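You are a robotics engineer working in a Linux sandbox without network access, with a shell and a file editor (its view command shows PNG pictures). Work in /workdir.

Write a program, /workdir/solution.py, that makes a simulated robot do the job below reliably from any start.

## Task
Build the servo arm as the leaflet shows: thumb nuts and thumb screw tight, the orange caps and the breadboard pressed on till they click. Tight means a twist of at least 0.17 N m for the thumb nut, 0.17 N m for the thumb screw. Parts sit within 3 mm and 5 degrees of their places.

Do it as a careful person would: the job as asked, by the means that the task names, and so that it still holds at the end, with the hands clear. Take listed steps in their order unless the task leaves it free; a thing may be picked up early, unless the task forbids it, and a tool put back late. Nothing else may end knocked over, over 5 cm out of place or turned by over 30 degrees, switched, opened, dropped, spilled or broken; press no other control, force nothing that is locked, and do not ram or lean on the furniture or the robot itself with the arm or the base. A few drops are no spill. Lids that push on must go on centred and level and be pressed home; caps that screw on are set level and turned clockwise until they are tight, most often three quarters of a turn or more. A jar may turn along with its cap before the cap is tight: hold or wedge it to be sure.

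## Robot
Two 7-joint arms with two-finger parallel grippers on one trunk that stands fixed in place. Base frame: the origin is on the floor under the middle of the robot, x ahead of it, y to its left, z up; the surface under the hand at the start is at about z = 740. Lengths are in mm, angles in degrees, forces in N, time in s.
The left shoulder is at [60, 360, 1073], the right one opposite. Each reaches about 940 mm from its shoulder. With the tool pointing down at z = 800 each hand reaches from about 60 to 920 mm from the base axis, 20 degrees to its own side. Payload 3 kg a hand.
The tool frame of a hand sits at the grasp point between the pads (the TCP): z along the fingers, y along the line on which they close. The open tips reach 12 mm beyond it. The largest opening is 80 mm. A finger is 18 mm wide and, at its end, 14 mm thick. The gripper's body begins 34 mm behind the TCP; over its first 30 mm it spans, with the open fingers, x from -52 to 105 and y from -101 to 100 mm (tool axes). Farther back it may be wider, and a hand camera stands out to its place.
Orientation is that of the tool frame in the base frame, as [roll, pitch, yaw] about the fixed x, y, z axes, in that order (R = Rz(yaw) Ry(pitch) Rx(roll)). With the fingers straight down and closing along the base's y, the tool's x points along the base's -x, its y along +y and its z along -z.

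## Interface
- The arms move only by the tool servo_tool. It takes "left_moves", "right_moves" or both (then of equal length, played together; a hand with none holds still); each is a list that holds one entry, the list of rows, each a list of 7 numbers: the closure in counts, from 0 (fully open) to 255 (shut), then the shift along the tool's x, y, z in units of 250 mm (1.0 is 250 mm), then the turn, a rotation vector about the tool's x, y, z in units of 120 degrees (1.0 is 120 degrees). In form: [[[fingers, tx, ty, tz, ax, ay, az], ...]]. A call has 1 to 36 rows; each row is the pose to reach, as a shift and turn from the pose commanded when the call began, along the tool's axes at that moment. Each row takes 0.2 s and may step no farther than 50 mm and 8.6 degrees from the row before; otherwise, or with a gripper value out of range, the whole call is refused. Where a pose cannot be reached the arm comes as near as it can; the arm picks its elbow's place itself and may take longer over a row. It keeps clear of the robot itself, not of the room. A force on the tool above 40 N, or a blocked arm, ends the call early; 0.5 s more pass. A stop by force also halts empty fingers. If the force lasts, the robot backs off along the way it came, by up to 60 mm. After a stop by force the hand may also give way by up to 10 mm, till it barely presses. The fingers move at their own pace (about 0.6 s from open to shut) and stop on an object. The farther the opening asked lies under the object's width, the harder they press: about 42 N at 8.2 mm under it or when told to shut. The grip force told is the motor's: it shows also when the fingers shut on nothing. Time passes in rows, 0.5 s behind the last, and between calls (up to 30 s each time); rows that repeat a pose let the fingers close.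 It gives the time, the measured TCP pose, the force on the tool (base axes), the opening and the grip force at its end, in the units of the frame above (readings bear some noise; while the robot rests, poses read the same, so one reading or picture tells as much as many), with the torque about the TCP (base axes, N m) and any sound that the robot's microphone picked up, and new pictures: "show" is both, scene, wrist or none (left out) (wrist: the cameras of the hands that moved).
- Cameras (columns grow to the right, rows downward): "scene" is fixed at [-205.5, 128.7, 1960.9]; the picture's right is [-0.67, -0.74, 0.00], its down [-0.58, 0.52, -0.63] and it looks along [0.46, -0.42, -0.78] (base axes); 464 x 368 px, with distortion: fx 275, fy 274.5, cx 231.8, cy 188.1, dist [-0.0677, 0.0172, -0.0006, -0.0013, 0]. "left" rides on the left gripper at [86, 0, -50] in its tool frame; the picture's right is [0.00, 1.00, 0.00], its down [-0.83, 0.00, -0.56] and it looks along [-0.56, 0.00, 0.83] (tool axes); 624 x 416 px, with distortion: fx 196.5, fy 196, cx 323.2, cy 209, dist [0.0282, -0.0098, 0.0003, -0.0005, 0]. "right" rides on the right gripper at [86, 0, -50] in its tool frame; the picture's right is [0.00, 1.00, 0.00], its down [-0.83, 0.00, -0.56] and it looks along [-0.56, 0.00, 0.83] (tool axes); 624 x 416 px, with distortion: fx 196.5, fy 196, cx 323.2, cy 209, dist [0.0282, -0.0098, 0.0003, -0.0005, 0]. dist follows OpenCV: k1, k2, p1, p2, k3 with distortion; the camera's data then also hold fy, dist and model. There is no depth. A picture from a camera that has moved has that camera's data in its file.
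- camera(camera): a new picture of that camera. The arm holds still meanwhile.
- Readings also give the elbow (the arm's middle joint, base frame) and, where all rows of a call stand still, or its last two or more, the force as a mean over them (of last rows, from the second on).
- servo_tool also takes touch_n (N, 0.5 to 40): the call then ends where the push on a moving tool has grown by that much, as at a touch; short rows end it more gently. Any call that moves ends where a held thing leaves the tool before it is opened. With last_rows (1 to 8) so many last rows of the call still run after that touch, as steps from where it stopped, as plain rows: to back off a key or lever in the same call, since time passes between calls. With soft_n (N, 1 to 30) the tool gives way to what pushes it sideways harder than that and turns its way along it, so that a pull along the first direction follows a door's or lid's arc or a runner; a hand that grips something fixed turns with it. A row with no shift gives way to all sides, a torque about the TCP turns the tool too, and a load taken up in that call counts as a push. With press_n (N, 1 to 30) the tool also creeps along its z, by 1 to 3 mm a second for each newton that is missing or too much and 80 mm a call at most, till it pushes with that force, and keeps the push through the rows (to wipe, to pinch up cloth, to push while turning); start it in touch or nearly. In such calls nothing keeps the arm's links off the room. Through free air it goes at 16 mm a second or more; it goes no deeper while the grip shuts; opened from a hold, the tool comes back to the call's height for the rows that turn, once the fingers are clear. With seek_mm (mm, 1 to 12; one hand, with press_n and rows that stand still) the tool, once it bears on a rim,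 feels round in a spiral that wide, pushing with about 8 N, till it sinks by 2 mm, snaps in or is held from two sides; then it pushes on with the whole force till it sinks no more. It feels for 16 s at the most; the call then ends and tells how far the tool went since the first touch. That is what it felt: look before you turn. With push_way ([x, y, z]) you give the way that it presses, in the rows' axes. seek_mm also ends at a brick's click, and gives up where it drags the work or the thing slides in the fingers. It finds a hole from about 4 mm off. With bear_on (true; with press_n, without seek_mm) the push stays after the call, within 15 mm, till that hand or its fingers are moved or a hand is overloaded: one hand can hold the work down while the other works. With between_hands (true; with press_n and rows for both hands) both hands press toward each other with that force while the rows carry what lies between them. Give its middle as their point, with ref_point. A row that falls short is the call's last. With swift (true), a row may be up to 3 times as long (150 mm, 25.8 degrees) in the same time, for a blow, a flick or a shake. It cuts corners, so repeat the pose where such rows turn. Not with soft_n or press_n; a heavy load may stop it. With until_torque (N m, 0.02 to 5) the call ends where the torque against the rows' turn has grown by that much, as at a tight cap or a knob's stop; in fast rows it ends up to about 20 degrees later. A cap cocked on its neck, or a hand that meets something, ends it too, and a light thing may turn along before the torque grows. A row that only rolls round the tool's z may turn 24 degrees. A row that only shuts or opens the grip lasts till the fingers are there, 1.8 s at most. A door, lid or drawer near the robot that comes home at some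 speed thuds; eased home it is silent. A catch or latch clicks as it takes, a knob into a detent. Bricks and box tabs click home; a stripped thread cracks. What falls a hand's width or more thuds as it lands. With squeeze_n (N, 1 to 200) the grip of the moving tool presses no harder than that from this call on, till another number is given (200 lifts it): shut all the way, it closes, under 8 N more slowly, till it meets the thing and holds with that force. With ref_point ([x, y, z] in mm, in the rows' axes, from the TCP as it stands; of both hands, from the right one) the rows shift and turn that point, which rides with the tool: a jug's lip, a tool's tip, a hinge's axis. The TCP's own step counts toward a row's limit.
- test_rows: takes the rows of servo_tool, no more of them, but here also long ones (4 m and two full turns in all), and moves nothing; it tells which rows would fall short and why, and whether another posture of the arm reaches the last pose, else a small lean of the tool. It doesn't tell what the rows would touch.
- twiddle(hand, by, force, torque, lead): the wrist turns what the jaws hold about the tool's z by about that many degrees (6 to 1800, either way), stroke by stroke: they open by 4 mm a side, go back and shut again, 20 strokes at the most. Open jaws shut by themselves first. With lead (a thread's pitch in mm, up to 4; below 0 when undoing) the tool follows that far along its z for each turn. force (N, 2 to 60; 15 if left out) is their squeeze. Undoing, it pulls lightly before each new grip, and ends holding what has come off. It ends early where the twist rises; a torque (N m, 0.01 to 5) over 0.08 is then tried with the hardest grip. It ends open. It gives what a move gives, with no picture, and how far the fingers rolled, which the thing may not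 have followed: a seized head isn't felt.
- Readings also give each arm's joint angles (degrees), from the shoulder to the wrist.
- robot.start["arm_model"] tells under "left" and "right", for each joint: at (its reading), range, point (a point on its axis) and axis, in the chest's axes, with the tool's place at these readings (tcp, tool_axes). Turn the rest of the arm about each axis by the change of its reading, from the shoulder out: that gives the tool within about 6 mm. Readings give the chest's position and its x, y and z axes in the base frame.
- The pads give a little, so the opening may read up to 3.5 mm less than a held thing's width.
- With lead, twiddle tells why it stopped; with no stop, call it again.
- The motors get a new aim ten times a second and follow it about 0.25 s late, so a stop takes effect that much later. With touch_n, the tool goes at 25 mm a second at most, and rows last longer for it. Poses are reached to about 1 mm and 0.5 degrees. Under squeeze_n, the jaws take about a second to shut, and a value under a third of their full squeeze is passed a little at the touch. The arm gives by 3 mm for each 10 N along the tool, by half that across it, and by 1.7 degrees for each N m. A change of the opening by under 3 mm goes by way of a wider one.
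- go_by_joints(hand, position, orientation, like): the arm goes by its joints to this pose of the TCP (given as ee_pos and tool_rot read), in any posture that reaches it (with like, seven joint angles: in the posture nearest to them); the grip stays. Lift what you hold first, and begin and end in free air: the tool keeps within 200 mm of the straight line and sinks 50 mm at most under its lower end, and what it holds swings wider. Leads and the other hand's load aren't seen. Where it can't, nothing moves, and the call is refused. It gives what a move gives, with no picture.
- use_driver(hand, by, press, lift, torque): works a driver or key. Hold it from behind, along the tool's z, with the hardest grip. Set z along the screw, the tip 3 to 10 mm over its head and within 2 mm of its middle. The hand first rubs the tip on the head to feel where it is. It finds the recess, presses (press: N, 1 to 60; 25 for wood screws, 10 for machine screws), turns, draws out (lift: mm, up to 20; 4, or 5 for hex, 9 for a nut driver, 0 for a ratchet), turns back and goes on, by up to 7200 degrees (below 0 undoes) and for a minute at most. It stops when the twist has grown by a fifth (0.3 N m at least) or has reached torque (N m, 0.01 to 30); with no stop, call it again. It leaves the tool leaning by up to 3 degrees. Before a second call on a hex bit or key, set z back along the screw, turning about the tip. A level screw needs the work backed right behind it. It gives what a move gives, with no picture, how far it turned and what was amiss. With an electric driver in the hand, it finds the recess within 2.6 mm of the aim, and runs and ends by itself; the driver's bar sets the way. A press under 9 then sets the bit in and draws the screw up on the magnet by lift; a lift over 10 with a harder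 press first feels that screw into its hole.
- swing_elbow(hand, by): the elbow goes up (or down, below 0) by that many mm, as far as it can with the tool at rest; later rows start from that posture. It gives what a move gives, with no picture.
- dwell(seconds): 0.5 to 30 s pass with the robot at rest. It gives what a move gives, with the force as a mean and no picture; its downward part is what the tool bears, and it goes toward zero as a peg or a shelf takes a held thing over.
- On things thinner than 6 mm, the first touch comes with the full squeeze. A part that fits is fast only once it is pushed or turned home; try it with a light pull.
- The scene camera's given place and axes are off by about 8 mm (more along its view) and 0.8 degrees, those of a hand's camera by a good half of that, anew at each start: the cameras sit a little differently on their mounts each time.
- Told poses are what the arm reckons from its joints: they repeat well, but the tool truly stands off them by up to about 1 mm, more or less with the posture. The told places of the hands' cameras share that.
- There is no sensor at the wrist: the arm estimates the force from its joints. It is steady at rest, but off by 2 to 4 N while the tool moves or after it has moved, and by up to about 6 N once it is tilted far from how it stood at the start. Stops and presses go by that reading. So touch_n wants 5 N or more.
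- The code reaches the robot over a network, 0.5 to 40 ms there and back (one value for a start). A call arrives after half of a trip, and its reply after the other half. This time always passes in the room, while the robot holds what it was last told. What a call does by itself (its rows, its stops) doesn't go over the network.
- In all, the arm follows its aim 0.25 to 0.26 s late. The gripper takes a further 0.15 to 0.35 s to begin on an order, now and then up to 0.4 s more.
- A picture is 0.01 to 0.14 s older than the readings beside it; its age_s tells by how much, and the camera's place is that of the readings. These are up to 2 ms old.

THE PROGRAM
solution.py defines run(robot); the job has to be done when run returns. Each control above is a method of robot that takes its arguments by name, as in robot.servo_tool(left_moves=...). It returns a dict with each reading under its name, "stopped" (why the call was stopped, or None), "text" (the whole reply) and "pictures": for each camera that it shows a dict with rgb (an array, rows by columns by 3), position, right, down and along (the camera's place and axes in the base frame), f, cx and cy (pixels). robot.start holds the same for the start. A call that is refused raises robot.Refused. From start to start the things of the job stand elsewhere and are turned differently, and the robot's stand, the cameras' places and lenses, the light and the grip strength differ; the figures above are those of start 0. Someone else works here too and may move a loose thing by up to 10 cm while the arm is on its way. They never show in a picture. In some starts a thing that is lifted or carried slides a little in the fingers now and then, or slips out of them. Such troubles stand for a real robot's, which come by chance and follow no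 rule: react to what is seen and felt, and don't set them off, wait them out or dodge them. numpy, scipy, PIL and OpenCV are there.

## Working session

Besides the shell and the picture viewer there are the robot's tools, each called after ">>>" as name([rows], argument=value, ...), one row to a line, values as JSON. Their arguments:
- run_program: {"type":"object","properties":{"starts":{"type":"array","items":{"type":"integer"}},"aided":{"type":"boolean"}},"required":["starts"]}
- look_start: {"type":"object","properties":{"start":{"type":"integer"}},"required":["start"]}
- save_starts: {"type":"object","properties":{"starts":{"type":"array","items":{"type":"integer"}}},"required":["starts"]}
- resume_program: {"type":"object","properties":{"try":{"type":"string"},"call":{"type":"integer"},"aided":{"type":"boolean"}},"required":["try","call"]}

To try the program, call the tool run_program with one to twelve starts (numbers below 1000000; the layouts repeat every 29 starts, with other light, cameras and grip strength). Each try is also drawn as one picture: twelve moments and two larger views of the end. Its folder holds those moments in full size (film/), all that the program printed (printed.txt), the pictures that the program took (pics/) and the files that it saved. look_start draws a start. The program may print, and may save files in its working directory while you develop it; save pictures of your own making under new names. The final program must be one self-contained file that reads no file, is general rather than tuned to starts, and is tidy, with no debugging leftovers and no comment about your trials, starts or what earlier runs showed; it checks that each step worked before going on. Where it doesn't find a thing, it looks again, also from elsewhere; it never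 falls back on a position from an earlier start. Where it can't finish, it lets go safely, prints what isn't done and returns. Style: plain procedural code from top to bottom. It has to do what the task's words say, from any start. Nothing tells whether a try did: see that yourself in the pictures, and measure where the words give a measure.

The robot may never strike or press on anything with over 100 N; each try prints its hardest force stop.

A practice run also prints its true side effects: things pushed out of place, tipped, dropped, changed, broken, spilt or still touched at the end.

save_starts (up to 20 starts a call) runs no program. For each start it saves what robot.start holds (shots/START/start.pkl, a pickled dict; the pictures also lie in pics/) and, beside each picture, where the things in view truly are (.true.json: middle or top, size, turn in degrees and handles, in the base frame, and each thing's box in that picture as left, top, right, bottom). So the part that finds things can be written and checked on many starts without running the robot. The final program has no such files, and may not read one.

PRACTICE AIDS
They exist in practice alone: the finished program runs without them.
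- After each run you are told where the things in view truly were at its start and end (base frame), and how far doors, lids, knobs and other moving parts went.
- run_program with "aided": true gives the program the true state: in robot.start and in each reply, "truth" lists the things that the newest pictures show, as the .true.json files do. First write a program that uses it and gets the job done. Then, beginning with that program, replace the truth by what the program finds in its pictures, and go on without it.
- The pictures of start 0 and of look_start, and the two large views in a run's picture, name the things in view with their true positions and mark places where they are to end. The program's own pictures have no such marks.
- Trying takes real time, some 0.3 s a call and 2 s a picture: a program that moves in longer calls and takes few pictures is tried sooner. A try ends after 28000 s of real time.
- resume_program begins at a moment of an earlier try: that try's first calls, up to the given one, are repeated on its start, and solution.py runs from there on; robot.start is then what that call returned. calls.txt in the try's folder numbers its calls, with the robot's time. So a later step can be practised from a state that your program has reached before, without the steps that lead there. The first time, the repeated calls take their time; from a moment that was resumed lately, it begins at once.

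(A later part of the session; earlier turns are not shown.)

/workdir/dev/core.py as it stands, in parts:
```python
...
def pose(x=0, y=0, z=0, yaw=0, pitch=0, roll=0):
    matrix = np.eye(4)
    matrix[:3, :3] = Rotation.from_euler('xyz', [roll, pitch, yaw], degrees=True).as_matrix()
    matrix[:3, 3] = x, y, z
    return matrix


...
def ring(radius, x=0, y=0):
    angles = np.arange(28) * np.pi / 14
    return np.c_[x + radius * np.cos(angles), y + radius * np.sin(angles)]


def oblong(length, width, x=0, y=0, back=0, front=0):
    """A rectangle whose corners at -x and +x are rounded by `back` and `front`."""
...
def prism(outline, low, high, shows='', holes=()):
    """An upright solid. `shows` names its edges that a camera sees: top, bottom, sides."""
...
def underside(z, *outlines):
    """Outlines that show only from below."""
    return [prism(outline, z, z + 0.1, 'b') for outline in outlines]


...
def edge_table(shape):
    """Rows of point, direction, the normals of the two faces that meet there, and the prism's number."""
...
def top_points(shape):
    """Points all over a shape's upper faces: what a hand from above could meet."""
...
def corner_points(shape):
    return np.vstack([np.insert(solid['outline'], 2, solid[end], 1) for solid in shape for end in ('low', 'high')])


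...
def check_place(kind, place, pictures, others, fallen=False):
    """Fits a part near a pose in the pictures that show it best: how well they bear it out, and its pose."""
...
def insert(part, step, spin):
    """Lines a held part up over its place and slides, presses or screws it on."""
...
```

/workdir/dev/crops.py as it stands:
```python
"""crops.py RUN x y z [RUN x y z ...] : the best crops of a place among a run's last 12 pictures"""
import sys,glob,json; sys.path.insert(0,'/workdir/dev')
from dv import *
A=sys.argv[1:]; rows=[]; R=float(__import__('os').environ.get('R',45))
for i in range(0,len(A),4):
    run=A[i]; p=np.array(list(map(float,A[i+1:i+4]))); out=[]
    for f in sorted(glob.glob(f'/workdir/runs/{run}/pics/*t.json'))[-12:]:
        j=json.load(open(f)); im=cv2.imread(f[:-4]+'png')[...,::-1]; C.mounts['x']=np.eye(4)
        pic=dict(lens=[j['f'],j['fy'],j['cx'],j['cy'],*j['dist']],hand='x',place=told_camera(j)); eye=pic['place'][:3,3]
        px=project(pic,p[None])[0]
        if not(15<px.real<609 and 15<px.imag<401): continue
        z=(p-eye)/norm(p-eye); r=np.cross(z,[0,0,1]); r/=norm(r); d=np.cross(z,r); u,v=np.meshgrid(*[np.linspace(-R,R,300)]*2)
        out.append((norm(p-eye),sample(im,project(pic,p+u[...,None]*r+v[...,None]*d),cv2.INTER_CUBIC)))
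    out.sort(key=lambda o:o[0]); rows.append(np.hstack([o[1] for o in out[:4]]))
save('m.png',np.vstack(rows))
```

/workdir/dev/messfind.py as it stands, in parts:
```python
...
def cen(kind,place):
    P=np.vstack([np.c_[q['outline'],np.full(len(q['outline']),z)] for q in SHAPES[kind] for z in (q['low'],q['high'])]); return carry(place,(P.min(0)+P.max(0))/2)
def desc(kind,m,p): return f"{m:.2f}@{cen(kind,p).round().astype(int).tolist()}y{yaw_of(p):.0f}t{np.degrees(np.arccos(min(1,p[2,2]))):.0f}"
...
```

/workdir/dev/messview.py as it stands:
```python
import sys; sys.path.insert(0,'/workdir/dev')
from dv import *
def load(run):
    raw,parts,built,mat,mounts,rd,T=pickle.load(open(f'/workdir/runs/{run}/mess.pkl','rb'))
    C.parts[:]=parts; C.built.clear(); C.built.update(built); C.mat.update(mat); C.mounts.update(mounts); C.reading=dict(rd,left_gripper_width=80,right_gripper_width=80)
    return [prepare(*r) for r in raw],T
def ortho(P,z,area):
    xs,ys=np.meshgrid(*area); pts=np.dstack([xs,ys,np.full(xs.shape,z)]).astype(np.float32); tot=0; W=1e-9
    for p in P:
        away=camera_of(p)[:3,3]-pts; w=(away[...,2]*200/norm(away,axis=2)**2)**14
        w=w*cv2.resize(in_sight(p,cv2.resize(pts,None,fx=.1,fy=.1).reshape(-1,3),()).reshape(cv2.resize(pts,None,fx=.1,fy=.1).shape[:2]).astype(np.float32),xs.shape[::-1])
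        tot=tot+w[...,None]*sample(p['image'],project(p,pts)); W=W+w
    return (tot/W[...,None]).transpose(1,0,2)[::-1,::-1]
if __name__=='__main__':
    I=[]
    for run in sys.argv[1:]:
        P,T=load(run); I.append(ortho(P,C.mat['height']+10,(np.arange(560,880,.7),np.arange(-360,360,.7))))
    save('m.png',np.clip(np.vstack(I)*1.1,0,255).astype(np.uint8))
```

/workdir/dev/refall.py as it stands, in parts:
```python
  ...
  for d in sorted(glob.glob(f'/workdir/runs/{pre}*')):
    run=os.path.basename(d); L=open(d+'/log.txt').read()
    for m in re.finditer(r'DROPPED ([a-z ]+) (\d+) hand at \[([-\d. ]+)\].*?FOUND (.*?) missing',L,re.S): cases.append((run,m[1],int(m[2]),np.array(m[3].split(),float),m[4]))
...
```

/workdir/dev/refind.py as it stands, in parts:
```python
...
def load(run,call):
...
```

>>> run_program(starts=[6,7,8,9,10,11], aided=true)

```text
start 6: the program ran to its end; ended at 392 s after 217 calls; force stops 0; side effects: none; picture: runs/034_start6/film.png
truly, at the start (base frame, mm): fibreboard arm base middle [790.0, -25.0, 778.0], turned -90.0 degrees; counterweight middle [762.0, 201.0, 759.0], turned -90.0 degrees; spacer sleeve middle [620.0, 197.0, 761.0], turned -90.0 degrees; counterweight middle [848.0, 205.0, 759.0], turned -90.0 degrees; spacer sleeve middle [688.0, 250.0, 761.0], turned -90.0 degrees; black servo mount middle [690.0, 60.0, 759.0], turned -90.0 degrees; pan servo middle [689.0, 175.0, 771.0], turned -98.0 degrees; silver servo clamp middle [690.0, -80.0, 761.0], turned -90.0 degrees; glide post middle [765.0, 267.0, 775.0], turned -90.0 degrees; servo horn middle [620.0, -183.0, 757.0], turned -70.0 degrees; arm boom middle [620.0, -44.0, 772.0], turned -90.0 degrees; claw servo middle [687.0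, -185.0, 764.0], turned -80.0 degrees; left claw finger middle [828.0, -270.0, 756.0], turned -90.0 degrees; right claw finger middle [767.0, -270.0, 756.0], turned -90.0 degrees; claw cover middle [695.0, -303.0, 759.0], turned -90.0 degrees; thumb nut middle [618.0, 90.0, 756.0], turned -90.0 degrees
truly, at the end (base frame, mm): fibreboard arm base middle [769.0, -19.0, 778.0], turned -90.0 degrees; counterweight middle [762.0, 201.0, 759.0], turned -90.0 degrees; spacer sleeve middle [620.0, 197.0, 761.0], turned -90.0 degrees; counterweight middle [848.0, 205.0, 759.0], turned -90.0 degrees; spacer sleeve middle [688.0, 250.0, 761.0], turned -90.0 degrees; black servo mount middle [690.0, 60.0, 759.0], turned -90.0 degrees; pan servo middle [689.0, 175.0, 771.0], turned -98.0 degrees; silver servo clamp middle [690.0, -80.0, 761.0], turned -90.0 degrees; glide post middle [765.0, 267.0, 775.0], turned -90.0 degrees; servo horn middle [620.0, -183.0, 757.0], turned -70.0 degrees; arm boom middle [620.0, -44.0, 772.0], turned -90.0 degrees; claw servo middle [687.0, -185.0, 764.0], turned -80.0 degrees; left claw finger middle [828.0, -270.0, 756.0], turned -90.0 degrees; right claw finger middle [767.0, -270.0, 756.0], turned -90.0 degrees; claw cover middle [700.0, -301.0, 759.0], turned -84.0 degrees; thumb nut middle [618.0, 90.0, 756.0], turned -90.0 degrees

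start 7: the program ran to its end; ended at 739 s after 439 calls; force stops 0; side effects: none; picture: runs/034_start7/film.png
truly, at the start (base frame, mm): fibreboard arm base middle [790.0, -25.0, 778.0], turned -90.0 degrees; counterweight middle [762.0, 201.0, 759.0], turned -90.0 degrees; spacer sleeve middle [620.0, 197.0, 761.0], turned -90.0 degrees; counterweight middle [848.0, 205.0, 759.0], turned -90.0 degrees; spacer sleeve middle [688.0, 250.0, 761.0], turned -90.0 degrees; black servo mount middle [690.0, 60.0, 759.0], turned -90.0 degrees; pan servo middle [689.0, 175.0, 771.0], turned -98.0 degrees; silver servo clamp middle [690.0, -80.0, 761.0], turned -90.0 degrees; glide post middle [765.0, 267.0, 775.0], turned -90.0 degrees; servo horn middle [620.0, -183.0, 757.0], turned -70.0 degrees; arm boom middle [620.0, -44.0, 772.0], turned -90.0 degrees; claw servo middle [687.0, -185.0, 764.0], turned -80.0 degrees; left claw finger middle [828.0, -270.0, 756.0], turned -90.0 degrees; right claw finger middle [767.0, -270.0, 756.0], turned -90.0 degrees; claw cover middle [695.0, -303.0, 759.0], turned -90.0 degrees; thumb nut middle [618.0, 90.0, 756.0], turned -90.0 degrees
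truly, at the end (base frame, mm): fibreboard arm base middle [769.0, -21.0, 778.0], turned -90.0 degrees; counterweight middle [771.0, 104.0, 768.0], turned -90.0 degrees; spacer sleeve middle [769.0, -43.0, 770.0], turned -45.0 degrees; counterweight middle [770.0, 104.0, 788.0], turned -105.0 degrees; spacer sleeve middle [770.0, 41.0, 770.0], turned -106.0 degrees; black servo mount middle [769.0, -2.0, 784.0], turned -91.0 degrees; pan servo middle [770.0, -2.0, 783.0], turned -91.0 degrees; silver servo clamp middle [769.0, -1.0, 793.0], turned -91.0 degrees; glide post middle [769.0, -132.0, 784.0], turned -90.0 degrees; servo horn middle [620.0, -183.0, 757.0], turned -70.0 degrees; arm boom middle [620.0, -44.0, 772.0], turned -90.0 degrees; claw servo middle [687.0, -185.0, 764.0], turned -80.0 degrees; left claw finger middle [828.0, -270.0, 756.0], turned -90.0 degrees; right claw finger middle [767.0, -270.0, 756.0], turned -90.0 degrees; claw cover middle [695.0, -303.0, 759.0], turned -90.0 degrees; thumb nut middle [618.0, 90.0, 756.0], turned -90.0 degrees
The sleeve has slipped out of the fingers.
The mount has slipped out of the fingers.
The clamp has slipped out of the fingers.
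The clamp was not to be had where it lay.

start 8: the program ran to its end; ended at 782 s after 455 calls; force stops 0; side effects: none; picture: runs/034_start8/film.png
truly, at the start (base frame, mm): fibreboard arm base middle [790.0, -25.0, 778.0], turned -90.0 degrees; counterweight middle [762.0, 201.0, 759.0], turned -90.0 degrees; spacer sleeve middle [620.0, 197.0, 761.0], turned -90.0 degrees; counterweight middle [848.0, 205.0, 759.0], turned -90.0 degrees; spacer sleeve middle [688.0, 250.0, 761.0], turned -90.0 degrees; black servo mount middle [690.0, 60.0, 759.0], turned -90.0 degrees; pan servo middle [689.0, 175.0, 771.0], turned -98.0 degrees; silver servo clamp middle [690.0, -80.0, 761.0], turned -90.0 degrees; glide post middle [765.0, 267.0, 775.0], turned -90.0 degrees; servo horn middle [620.0, -183.0, 757.0], turned -70.0 degrees; arm boom middle [620.0, -44.0, 772.0], turned -90.0 degrees; claw servo middle [687.0, -185.0, 764.0], turned -80.0 degrees; left claw finger middle [828.0, -270.0, 756.0], turned -90.0 degrees; right claw finger middle [767.0, -270.0, 756.0], turned -90.0 degrees; claw cover middle [695.0, -303.0, 759.0], turned -90.0 degrees; thumb nut middle [618.0, 90.0, 756.0], turned -90.0 degrees
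truly, at the end (base frame, mm): fibreboard arm base middle [769.0, -20.0, 778.0], turned -90.0 degrees; counterweight middle [770.0, 105.0, 768.0], turned -90.0 degrees; spacer sleeve middle [770.0, 42.0, 770.0], turned -107.0 degrees; counterweight middle [770.0, 105.0, 788.0], turned -105.0 degrees; spacer sleeve middle [769.0, -42.0, 770.0], turned -44.0 degrees; black servo mount middle [770.0, -1.0, 784.0], turned -90.0 degrees; pan servo middle [770.0, -1.0, 783.0], turned -90.0 degrees; silver servo clamp middle [770.0, -1.0, 793.0], turned -91.0 degrees; glide post middle [768.0, -132.0, 784.0], turned -105.0 degrees; servo horn middle [620.0, -183.0, 757.0], turned -70.0 degrees; arm boom middle [620.0, -44.0, 772.0], turned -90.0 degrees; claw servo middle [687.0, -185.0, 764.0], turned -80.0 degrees; left claw finger middle [828.0, -270.0, 756.0], turned -90.0 degrees; right claw finger middle [767.0, -270.0, 756.0], turned -90.0 degrees; claw cover middle [695.0, -303.0, 759.0], turned -90.0 degrees; controller breadboard middle [625.0, 261.0, 763.0], turned -82.0 degrees
The sleeve has slipped out of the fingers.
The glide post has slipped out of the fingers.
The mount has slipped out of the fingers.
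The clamp has slipped out of the fingers.
The clamp has slipped out of the fingers.

start 9: the program ran to its end; ended at 1011 s after 588 calls; force stops 0; side effects: none; picture: runs/034_start9/film.png
truly, at the start (base frame, mm): fibreboard arm base middle [790.0, -25.0, 778.0], turned -90.0 degrees; counterweight middle [762.0, 201.0, 759.0], turned -90.0 degrees; spacer sleeve middle [620.0, 197.0, 761.0], turned -90.0 degrees; counterweight middle [848.0, 205.0, 759.0], turned -90.0 degrees; spacer sleeve middle [688.0, 250.0, 761.0], turned -90.0 degrees; black servo mount middle [690.0, 60.0, 759.0], turned -90.0 degrees; pan servo middle [689.0, 175.0, 771.0], turned -98.0 degrees; silver servo clamp middle [690.0, -80.0, 761.0], turned -90.0 degrees; glide post middle [765.0, 267.0, 775.0], turned -90.0 degrees; servo horn middle [620.0, -183.0, 757.0], turned -70.0 degrees; arm boom middle [620.0, -44.0, 772.0], turned -90.0 degrees; claw servo middle [687.0, -185.0, 764.0], turned -80.0 degrees; left claw finger middle [828.0, -270.0, 756.0], turned -90.0 degrees; right claw finger middle [767.0, -270.0, 756.0], turned -90.0 degrees; claw cover middle [695.0, -303.0, 759.0], turned -90.0 degrees; thumb nut middle [618.0, 90.0, 756.0], turned -90.0 degrees
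truly, at the end (base frame, mm): fibreboard arm base middle [772.0, -19.0, 778.0], turned -91.0 degrees; counterweight middle [773.0, 106.0, 768.0], turned -103.0 degrees; counterweight middle [773.0, 106.0, 788.0], turned -104.0 degrees; black servo mount middle [772.0, 1.0, 784.0], turned -91.0 degrees; pan servo middle [772.0, 1.0, 783.0], turned -91.0 degrees; silver servo clamp middle [772.0, 1.0, 791.0], turned -91.0 degrees; glide post middle [769.0, -131.0, 784.0], turned -104.0 degrees; servo horn middle [746.0, -38.0, 773.0], turned -80.0 degrees; arm boom middle [620.0, -44.0, 772.0], turned -90.0 degrees; claw servo middle [687.0, -185.0, 764.0], turned -80.0 degrees; left claw finger middle [828.0, -270.0, 756.0], turned -90.0 degrees; right claw finger middle [767.0, -270.0, 756.0], turned -90.0 degrees; claw cover middle [695.0, -303.0, 759.0], turned -90.0 degrees; thumb nut middle [773.0, 43.0, 801.0], turned 3.0 degrees; thumb nut middle [771.0, -41.0, 801.0], turned -61.0 degrees; controller breadboard middle [625.0, 261.0, 763.0], turned -82.0 degrees
The counterweight was not to be had where it lay.
The clamp has slipped out of the fingers.
The thumb nut has slipped out of the fingers.
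The horn has slipped out of the fingers.
Traceback (most recent call last):
  File "/workdir/dev/core.py", line 1500, in carry_out
    if try_step(step):
       ~~~~~~~~^^^^^^
  File "/workdir/dev/core.py", line 1480, in try_step
    if not insert(part, step, yaw_of(way['goal']) - yaw_of(seat(step, host))):
           ~~~~~~^^^^^^^^^^^^^^^^^^^^^^^^^^^^^^^^^^^^^^^^^^^^^^^^^^^^^^^^^^^^
  File "/workdir/dev/core.py", line 1429, in insert
    travel(hand, aim(slide + 30))
    ~~~~~~^^^^^^^^^^^^^^^^^^^^^^^
  File "/workdir/dev/core.py", line 453, in travel
    move(hand, raised(target, height - target[2, 3]), step=30 if load else 45)
    ~~~~^^^^^^^^^^^^^^^^^^^^^^^^^^^^^^^^^^^^^^^^^^^^^^^^^^^^^^^^^^^^^^^^^^^^^^
  File "/workdir/dev/hs.py", line 115, in move
    C.closure[hand]=counts(ld['opening']); _move(hand,hand_pose(hand)@pose(2,0,0),rest=2); C.closure[hand]=255; _move(hand,hand_pose(hand),rest=4)
                                                                                                                ~~~~~^^^^^^^^^^^^^^^^^^^^^^^^^^^^^
  File "/workdir/dev/core.py", line 389, in move
    return all(servo(hand, places[k:k + 20], **options) for k in range(0, len(places), 20))
  File "/workdir/dev/core.py", line 389, in <genexpr>
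    return all(servo(hand, places[k:k + 20], **options) for k in range(0, len(places), 20))
               ~~~~~^^^^^^^^^^^^^^^^^^^^^^^^^^^^^^^^^^^
  File "/workdir/dev/hs.py", line 23, in servo
    try: ok=_servo(hand,places,**o)
            ~~~~~~^^^^^^^^^^^^^^^^^
  File "/workdir/dev/core.py", line 373, in servo
    raise Dropped('The ' + load['kind'] + ' has slipped out of the fingers.')
core.Dropped: The horn has slipped out of the fingers.

During handling of the above exception, another exception occurred:

Traceback (most recent call last):
  File "/workdir/dev/hs.py", line 101, in steps
    K[0]=k; C.carry_out(STEPS[k]); ckpt(STEPS[k]['kind'],k=k+1); rel()
            ~~~~~~~~~~~^^^^^^^^^^
  File "/workdir/dev/core.py", line 1504, in carry_out
    search_mat(step['kind'])
    ~~~~~~~~~~^^^^^^^^^^^^^^
  File "/workdir/dev/hs.py", line 89, in search_mat
    try: _search(kind)
         ~~~~~~~^^^^^^
  File "/workdir/dev/core.py", line 902, in search_mat
    raise Trouble('cannot find the ' + kind)
core.Trouble: cannot find the horn

start 10: the program ran to its end; ended at 501 s after 283 calls; force stops 0; side effects: none; picture: runs/034_start10/film.png
truly, at the start (base frame, mm): fibreboard arm base middle [790.0, -25.0, 778.0], turned -90.0 degrees; counterweight middle [762.0, 201.0, 759.0], turned -90.0 degrees; spacer sleeve middle [620.0, 197.0, 761.0], turned -90.0 degrees; counterweight middle [848.0, 205.0, 759.0], turned -90.0 degrees; spacer sleeve middle [688.0, 250.0, 761.0], turned -90.0 degrees; black servo mount middle [690.0, 60.0, 759.0], turned -90.0 degrees; pan servo middle [689.0, 175.0, 771.0], turned -98.0 degrees; silver servo clamp middle [690.0, -80.0, 761.0], turned -90.0 degrees; glide post middle [765.0, 267.0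, 775.0], turned -90.0 degrees; servo horn middle [620.0, -183.0, 757.0], turned -70.0 degrees; arm boom middle [620.0, -44.0, 772.0], turned -90.0 degrees; claw servo middle [687.0, -185.0, 764.0], turned -80.0 degrees; left claw finger middle [828.0, -270.0, 756.0], turned -90.0 degrees; right claw finger middle [767.0, -270.0, 756.0], turned -90.0 degrees; claw cover middle [695.0, -303.0, 759.0], turned -90.0 degrees; thumb nut middle [618.0, 90.0, 756.0], turned -90.0 degrees
truly, at the end (base frame, mm): fibreboard arm base middle [770.0, -20.0, 778.0], turned -91.0 degrees; counterweight middle [772.0, 105.0, 768.0], turned -90.0 degrees; counterweight middle [772.0, 104.0, 788.0], turned -105.0 degrees; black servo mount middle [770.0, 0.0, 784.0], turned -91.0 degrees; pan servo middle [662.0, 57.0, 764.0], turned -93.0 degrees; silver servo clamp middle [690.0, -80.0, 761.0], turned -90.0 degrees; glide post middle [767.0, -132.0, 784.0], turned -90.0 degrees; servo horn middle [620.0, -183.0, 757.0], turned -70.0 degrees; arm boom middle [620.0, -44.0, 772.0], turned -90.0 degrees; claw servo middle [687.0, -185.0, 764.0], turned -80.0 degrees; left claw finger middle [828.0, -270.0, 756.0], turned -90.0 degrees; right claw finger middle [767.0, -270.0, 756.0], turned -90.0 degrees; claw cover middle [695.0, -303.0, 759.0], turned -90.0 degrees; thumb nut middle [618.0, 90.0, 756.0], turned -90.0 degrees; thumb nut middle [622.0, 146.0, 756.0], turned -90.0 degrees; controller breadboard middle [625.0, 261.0, 763.0], turned -82.0 degrees
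The pan servo has slipped out of the fingers.
Traceback (most recent call last):
  File "/workdir/dev/core.py", line 1500, in carry_out
    if try_step(step):
       ~~~~~~~~^^^^^^
  File "/workdir/dev/core.py", line 1480, in try_step
    if not insert(part, step, yaw_of(way['goal']) - yaw_of(seat(step, host))):
           ~~~~~~^^^^^^^^^^^^^^^^^^^^^^^^^^^^^^^^^^^^^^^^^^^^^^^^^^^^^^^^^^^^
  File "/workdir/dev/core.py", line 1429, in insert
    travel(hand, aim(slide + 30))
    ~~~~~~^^^^^^^^^^^^^^^^^^^^^^^
  File "/workdir/dev/core.py", line 453, in travel
    move(hand, raised(target, height - target[2, 3]), step=30 if load else 45)
    ~~~~^^^^^^^^^^^^^^^^^^^^^^^^^^^^^^^^^^^^^^^^^^^^^^^^^^^^^^^^^^^^^^^^^^^^^^
  File "/workdir/dev/hs.py", line 115, in move
    C.closure[hand]=counts(ld['opening']); _move(hand,hand_pose(hand)@pose(2,0,0),rest=2); C.closure[hand]=255; _move(hand,hand_pose(hand),rest=4)
                                                                                                                ~~~~~^^^^^^^^^^^^^^^^^^^^^^^^^^^^^
  File "/workdir/dev/core.py", line 389, in move
    return all(servo(hand, places[k:k + 20], **options) for k in range(0, len(places), 20))
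  File "/workdir/dev/core.py", line 389, in <genexpr>
    return all(servo(hand, places[k:k + 20], **options) for k in range(0, len(places), 20))
               ~~~~~^^^^^^^^^^^^^^^^^^^^^^^^^^^^^^^^^^^
  File "/workdir/dev/hs.py", line 23, in servo
    try: ok=_servo(hand,places,**o)
            ~~~~~~^^^^^^^^^^^^^^^^^
  File "/workdir/dev/core.py", line 373, in servo
    raise Dropped('The ' + load['kind'] + ' has slipped out of the fingers.')
core.Dropped: The pan servo has slipped out of the fingers.

During handling of the above exception, another exception occurred:

Traceback (most recent call last):
  File "/workdir/dev/hs.py", line 101, in steps
    K[0]=k; C.carry_out(STEPS[k]); ckpt(STEPS[k]['kind'],k=k+1); rel()
            ~~~~~~~~~~~^^^^^^^^^^
  File "/workdir/dev/core.py", line 1504, in carry_out
    search_mat(step['kind'])
    ~~~~~~~~~~^^^^^^^^^^^^^^
  File "/workdir/dev/hs.py", line 89, in search_mat
    try: _search(kind)
         ~~~~~~~^^^^^^
  File "/workdir/dev/core.py", line 902, in search_mat
    raise Trouble('cannot find the ' + kind)
core.Trouble: cannot find the pan servo

start 11: the program ran to its end; ended at 1233 s after 707 calls; force stops 0; side effects: none; picture: runs/034_start11/film.png
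truly, at the start (base frame, mm): fibreboard arm base middle [790.0, -25.0, 778.0], turned -90.0 degrees; counterweight middle [762.0, 201.0, 759.0], turned -90.0 degrees; spacer sleeve middle [620.0, 197.0, 761.0], turned -90.0 degrees; counterweight middle [848.0, 205.0, 759.0], turned -90.0 degrees; spacer sleeve middle [688.0, 250.0, 761.0], turned -90.0 degrees; black servo mount middle [690.0, 60.0, 759.0], turned -90.0 degrees; pan servo middle [689.0, 175.0, 771.0], turned -98.0 degrees; silver servo clamp middle [690.0, -80.0, 761.0], turned -90.0 degrees; glide post middle [765.0, 267.0, 775.0], turned -90.0 degrees; servo horn middle [620.0, -183.0, 757.0], turned -70.0 degrees; arm boom middle [620.0, -44.0, 772.0], turned -90.0 degrees; claw servo middle [687.0, -185.0, 764.0], turned -80.0 degrees; left claw finger middle [828.0, -270.0, 756.0], turned -90.0 degrees; right claw finger middle [767.0, -270.0, 756.0], turned -90.0 degrees; claw cover middle [695.0, -303.0, 759.0], turned -90.0 degrees; thumb nut middle [618.0, 90.0, 756.0], turned -90.0 degrees
truly, at the end (base frame, mm): fibreboard arm base middle [769.0, -21.0, 778.0], turned -91.0 degrees; counterweight middle [771.0, 105.0, 768.0], turned -91.0 degrees; counterweight middle [770.0, 104.0, 788.0], turned -105.0 degrees; black servo mount middle [770.0, 0.0, 784.0], turned -91.0 degrees; pan servo middle [769.0, 0.0, 783.0], turned -91.0 degrees; silver servo clamp middle [769.0, 0.0, 791.0], turned -91.0 degrees; glide post middle [767.0, -132.0, 784.0], turned -124.0 degrees; servo horn middle [769.0, -10.0, 807.0], turned -91.0 degrees; arm boom middle [620.0, -47.0, 760.0], turned -90.0 degrees; claw servo middle [636.0, -188.0, 764.0], turned -91.0 degrees; left claw finger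 middle [828.0, -270.0, 756.0], turned -90.0 degrees; right claw finger middle [767.0, -270.0, 756.0], turned -90.0 degrees; claw cover middle [695.0, -303.0, 759.0], turned -90.0 degrees; thumb nut middle [768.0, -43.0, 801.0], turned 36.0 degrees; thumb nut middle [770.0, 41.0, 801.0], turned -2.0 degrees; controller breadboard middle [625.0, 261.0, 763.0], turned -82.0 degrees
The glide post has slipped out of the fingers.
The thumb nut has slipped out of the fingers.
The boom has slipped out of the fingers.
The boom was not to be had where it lay.
Traceback (most recent call last):
  File "/workdir/dev/hs.py", line 101, in steps
    K[0]=k; C.carry_out(STEPS[k]); ckpt(STEPS[k]['kind'],k=k+1); rel()
            ~~~~~~~~~~~^^^^^^^^^^
  File "/workdir/dev/core.py", line 1500, in carry_out
    if try_step(step):
       ~~~~~~~~^^^^^^
  File "/workdir/dev/core.py", line 1475, in try_step
    search_mat(kind)
    ~~~~~~~~~~^^^^^^
  File "/workdir/dev/hs.py", line 89, in search_mat
    try: _search(kind)
         ~~~~~~~^^^^^^
  File "/workdir/dev/core.py", line 902, in search_mat
    raise Trouble('cannot find the ' + kind)
core.Trouble: cannot find the boom
```

```bash
cd /workdir/runs; for d in 034_start{6,7,8,9,10,11}; do grep -H "DROPPED\|FOUND\|DRILL\|DRAG" $d/log.txt | sed 's/\/log.txt//; s/034_start//' | cut -c1-170 | sed 's/rows.*//'; done; for d in 9 10 11; do grep TRUTH 034_start$d/log.txt | tail -1 | tr '|' '\n' | grep -v " t0"; done; cd ..; R=55 python3 dev/crops.py 034_start9 746 -38 773 034_start10 662 57 764 034_start11 620 -47 760
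```

```text
6:  FOUND [('thumb screw', '[638.8 -310.7 751.2]', -12, [])] missing []
6:  DRILL thumb screw [638.8 -310.7 751.2] tilt 64 None
6:  DRILL thumb screw [620.0 -245.8 750.9] tilt 0 0.946236559139785
6:  DRILL OK
6:  FOUND [('thumb screw', '[675.5 -238.9 749.7]', -2, []), ('cap', '[688.7 -226.8 749.1]', 0, [])] missing []
6:  DRILL thumb screw [675.5 -238.9 749.7] tilt 65 None
6:  DRILL thumb screw [619.5 -245.0 750.8] tilt 0 0.9157894736842105
6:  DRILL OK
7:  DROPPED sleeve 110 hand at [746.0 62.9 852.1] 
7:  FOUND [('sleeve', '[746.8 62.8 757.9]', 0, ['T-sleev[0.8 0.8 -0.1]0'])] missing []
7:  DROPPED mount 243 hand at [749.2 15.7 846.0] 
7:  FOUND [('mount', '[744.9 17.1 757.5]', 92, ['T-mount[0.9 1.1 0.0]1'])] missing []
7:  DROPPED clamp 329 hand at [740.9 -29.9 848.2] 
7:  FOUND [('clamp', '[726.7 -28.3 756.5]', 91, ['T-clamp[0.4 0.8 -1.5]0 tilt180'])] missing []
7:  FOUND [('clamp', '[721.7 219.0 748.9]', 87, ['T-clamp[-0.3 1.0 -0.1]0 tilt180'])] missing []
8:  DROPPED sleeve 113 hand at [729.0 95.0 854.6] 
8:  FOUND [('sleeve', '[698.1 208.9 748.7]', 0, ['T-sleev[0.1 -0.1 -0.3]0'])] missing []
8:  DROPPED glide post 174 hand at [686.4 220.2 864.8] 
8:  FOUND [('glide post', '[686.3 218.6 748.8]', 0, ['T-glide[0.3 0.6 0.3]0'])] missing []
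8:  DROPPED mount 259 hand at [755.7 9.6 846.0] 
8:  FOUND [('mount', '[732.1 7.9 757.3]', 90, ['T-mount[0.1 -0.1 -0.2]-0 tilt180'])] missing []
8:  DROPPED clamp 352 hand at [749.6 -18.6 847.5] 
8:  FOUND [('clamp', '[727.7 -17.2 754.5]', 89, ['T-clamp[0.7 -0.2 -3.5]0 tilt180'])] missing []
8:  DROPPED clamp 410 hand at [769.9 0.8 824.8] 
8:  FOUND [('clamp', '[770.3 -0.4 788.2]', 89, ['T-clamp[0.3 -0.4 -0.8]-1 tilt180'])] missing []
9:  FOUND [('counterweight', '[783.4 220.8 749.1]', 0, ['T-count[-0.6 -0.2 0.6]0'])] missing []
9:  DROPPED clamp 263 hand at [689.7 -81.3 847.8] 
9:  FOUND [('clamp', '[689.9 -80.8 757.7]', 90, ['T-clamp[-0.1 0.2 0.7]-0'])] missing []
9:  DROPPED thumb nut 341 hand at [617.1 90.2 848.6] 
9:  FOUND [('thumb nut', '[619.0 90.1 749.3]', 0, ['T-thumb[0.0 0.1 0.3]0'])] missing []
9:  DROPPED horn 504 hand at [741.9 -42.1 851.6] 
9:  FOUND [] missing ['horn']
10:  DROPPED pan servo 201 hand at [745.0 50.9 867.2] 
10:  FOUND [] missing ['pan servo']
11:  DROPPED glide post 159 hand at [649.6 202.7 866.4] 
11:  FOUND [('glide post', '[647.2 203.7 749.3]', 0, ['T-glide[0.2 -0.3 0.8]0'])] missing []
11:  DROPPED thumb nut 326 hand at [748.5 49.4 849.3] 
11:  FOUND [('thumb nut', '[680.6 49.5 749.9]', 0, ['T-thumb[-0.4 -0.5 0.9]0'])] missing []
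11:  DROPPED boom 548 hand at [738.8 -54.4 855.1] 
11:  FOUND [('boom', '[699.7 -65.9 767.4]', -97, ['T-boom[1.2 3.5 24.6]1 tilt173'])] missing []
11:  FOUND [] missing ['boom']
 servo horn [746.0, -38.0, 773.0] y-80 t68 
 wiping cloth [925.0, -538.0, 754.0] y0 tNone 
 pan servo [662.0, 57.0, 764.0] y-93 t115 
 wiping cloth [925.0, -538.0, 754.0] y0 tNone
 arm boom [620.0, -47.0, 760.0] y-90 t166 
```

View /workdir/view/m.png

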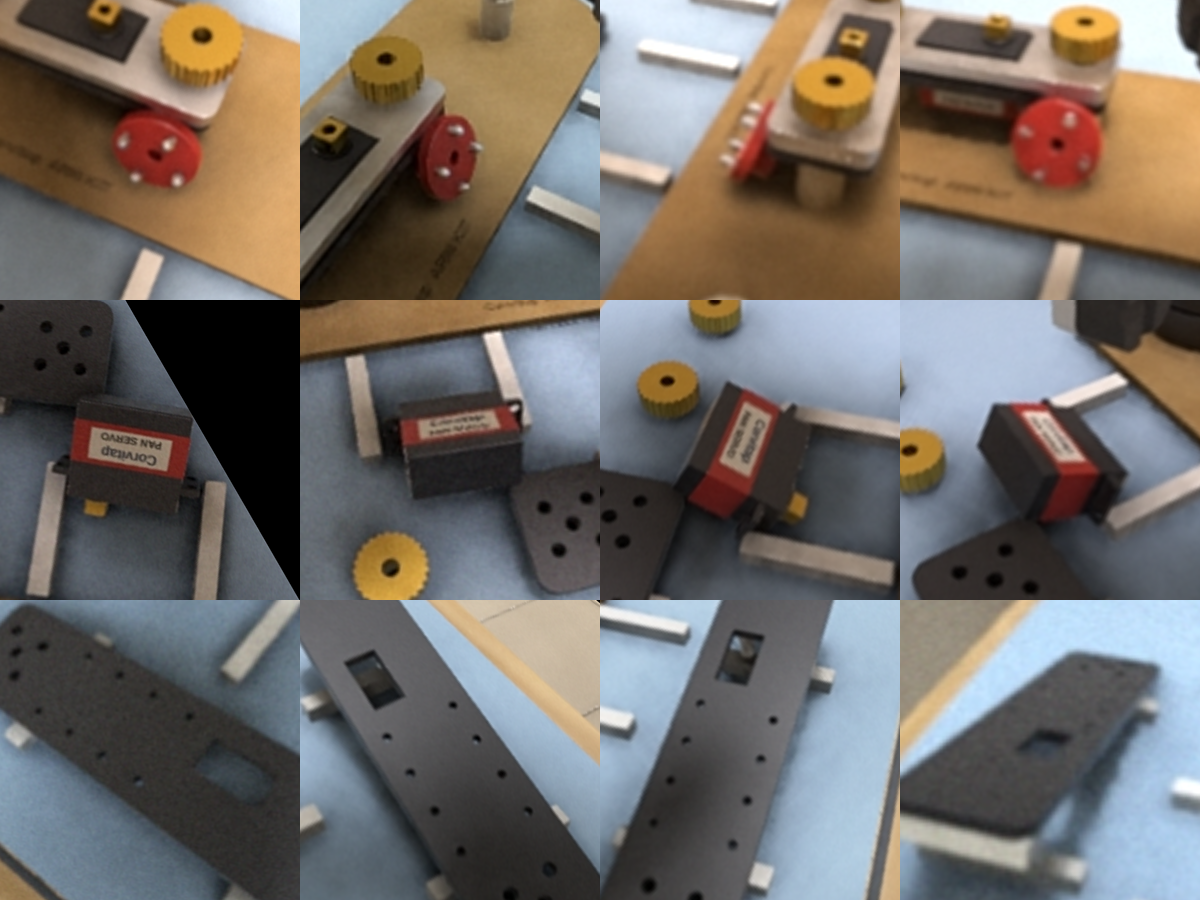

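```bash
cd /workdir; cat > /tmp/t4.py <<'EOT'
import sys; sys.path.insert(0,'/workdir/dev')
from refind import *
def cenpose(kind,c,R): return pose(*c)@R@pose(*-cen(kind,pose()))
for run,call,kind,c,Rs in (('034_start9',504,'horn',(746,-38,773),[pose(yaw=y)@pose(pitch=68)@pose(yaw=s) for y in (170,190) for s in (0,22,45,67)]),
   ('034_start10',201,'pan servo',(662,57,764),[pose(yaw=-93,roll=r) for r in (115,-115)]),
   ('034_start11',548,'boom',(699,-66,762),[pose(yaw=-97,roll=180,pitch=p) for p in (7,-7)])):
    P=load(run,call); t=time.time()
    print(kind,[desc(kind,*check_place(kind,cenpose(kind,c,R),P,C.parts,True)) for R in Rs],(time.time()-t)/len(Rs))
EOT
python3 /tmp/t4.py; grep -A22 "DROPPED boom" runs/034_start11/log.txt | tail -4 | cut -c1-250;  grep -A60 "DROPPED boom" runs/034_start11/log.txt | grep LOOK | cut -c1-300; R=60 python3 dev/crops.py 034_start7 722 219 755 034_start8 770 0 790
```

```text
  577 move      r n3 [740.2 10.1 938.5] y30 e[-0.3 0.0 -0.2] 0.0 F[0.6 -0.2 -0.8] Tz-0.02 w79.5/0.1 t952 17.2s 
  578 move      r n11 [560.0 -430.0 938.5] y0 e[0.9 -0.8 0.4] 0.2 F[1.3 1.3 0.1] Tz0.11 w79.5/0.1 t955 4.7s 
  579 move      l n6 [670.0 250.0 903.5] y25 e[0.4 0.7 0.2] 0.5 F[-1.2 1.1 0.9] Tz-0.26 w80.1/0.1 t957 1.2s 
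  581 move      l n4 [790.0 230.0 903.5] y25 e[1.0 0.5 0.6] 0.2 F[0.3 1.6 0.0] Tz-0.14 w80.1/0.1 t959 1.4s 
  LOOK 607 dz0.73 mat749.3 base:83; clamp:67; mount:81; pan s:43; horn:63; thumb:80; sleev:41; glide:84; SUB boom 0.59 d[0.3 -0.2 -0.5]; T-boom[0.8 3.6 25.7]0 tilt173 2.6s
  LOOK 615 dz-0.20 mat749.1 base:79; clamp:72; mount:71; pan s:70; horn:76; sleev:49; HELD boom 0.24 d[0.0 0.0 0.0] r[0.0 -0.0 -0.0]; T-boom[-0.8 1.8 25.8]0 tilt177 2.1s
  LOOK 619 dz-0.03 mat749.0 base:82; clamp:84; mount:66; pan s:63; horn:59; sleev:51; thumb:82; SUB boom 0.17 d[-0.3 0.2 0.0]; T-boom[0.0 3.5 12.4]-0 tilt166 1.9s
  LOOK 623 dz-0.18 mat748.9 base:74; clamp:75; mount:77; pan s:61; horn:66; thumb:84; sleev:63; thumb:74; SUB boom 0.24 d[0.2 -0.2 -0.0]; T-boom[-0.2 3.3 12.3]-0 tilt166 2.0sTraceback (most recent call last):
  File "/tmp/t4.py", line 8, in <module>
    print(kind,[desc(kind,*check_place(kind,cenpose(kind,c,R),P,C.parts,True)) for R in Rs],(time.time()-t)/len(Rs))
                                            ~~~~~~~^^^^^^^^^^
  File "/tmp/t4.py", line 3, in cenpose
    def cenpose(kind,c,R): return pose(*c)@R@pose(*-cen(kind,pose()))
                                                    ^^^
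NameError: name 'cen' is not defined. Did you mean: 'len'?
```

View /workdir/view/m.png

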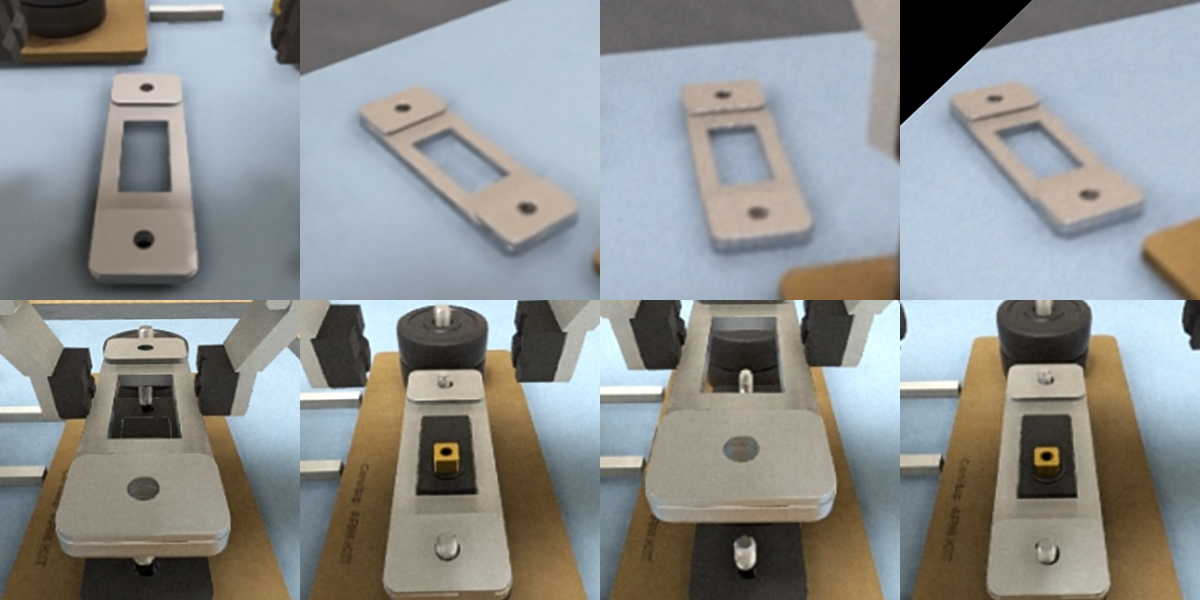

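```bash
cd /workdir; sed -i 's/^from refind import \*/from refind import *\nfrom messfind import cen/' /tmp/t4.py; python3 /tmp/t4.py; cat > /tmp/t5.py <<'EOT'
import sys; sys.path.insert(0,'/workdir/dev')
from refind import *
from messfind import cen
def setshape(kind,s): SHAPES[kind]=s; EDGES[kind]=edge_table(s); CORNERS[kind]=corner_points(s); TOPS[kind]=top_points(s)
def clamp(xi,h,r):
    holes=[ring(3.5,42),ring(3.5,-42)]; L=54-xi
    return [prism(oblong(108,36,back=5,front=5),h,8,'tb',holes+[oblong(41,21)]),prism(oblong(L,36,xi+L/2,0,r,5),0,h,'b'),prism(oblong(L,36,-xi-L/2,0,5,r),0,h,'b'),*underside(0,*holes),*underside(h,oblong(41,21))]
old=SHAPES['clamp']
for run,call,c,yaw,fl in (('034_start7',329,(726.3,-29,762),91,1),('034_start8',352,(727,-17,762),89,1),('033_start109',240,(690,-79.5,761),93,0),('033_start3',280,(719,-42,761),89,0),('034_start9',263,(690,-81,761.5),90,0)):
    P=load(run,call); o=[]
    for prm in (None,(28,2.5,3),(29,2.5,3),(30,2.5,3),(31,2.5,3),(29,2,3),(29,3,3)):
        setshape('clamp',clamp(*prm) if prm else old)
        o.append('/'.join(f"{check_place('clamp',pose(*c,yaw,0,r)@pose(z=-4),P,C.parts,True)[0]:.2f}" for r in (0,180)))
    print(run,fl,*o)
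EOT
python3 /tmp/t5.py
```

```text
horn ['0.44@[747, -38, 773]y180t68', '0.57@[746, -38, 774]y-131t67', '0.46@[746, -39, 772]y-121t68', '0.44@[746, -38, 773]y-104t67', '0.46@[746, -38, 774]y-160t67', '0.57@[746, -38, 774]y-132t67', '0.46@[745, -38, 775]y-110t67', '0.46@[746, -38, 775]y-94t67'] 0.056847721338272095
pan servo ['0.00@[667, 55, 760]y-97t116', '0.61@[662, 57, 764]y-93t114'] 0.05464792251586914
boom ['0.00@[698, -63, 764]y-92t173', '0.64@[699, -67, 759]y-98t173'] 0.10531473159790039
034_start7 1 0.57/0.00 0.57/0.60 0.56/0.62 0.56/0.62 0.56/0.64 0.56/0.61 0.56/0.62
034_start8 1 0.54/0.00 0.64/0.75 0.64/0.72 0.64/0.77 0.65/0.77 0.61/0.71 0.67/0.72
033_start109 0 0.86/0.73 0.86/0.66 0.86/0.65 0.86/0.66 0.87/0.66 0.86/0.69 0.85/0.62
033_start3 0 0.72/0.59 0.71/0.54 0.70/0.55 0.70/0.55 0.71/0.55 0.71/0.58 0.74/0.52
034_start9 0 0.73/0.58 0.74/0.53 0.74/0.53 0.74/0.53 0.74/0.53 0.74/0.56 0.74/0.50
```

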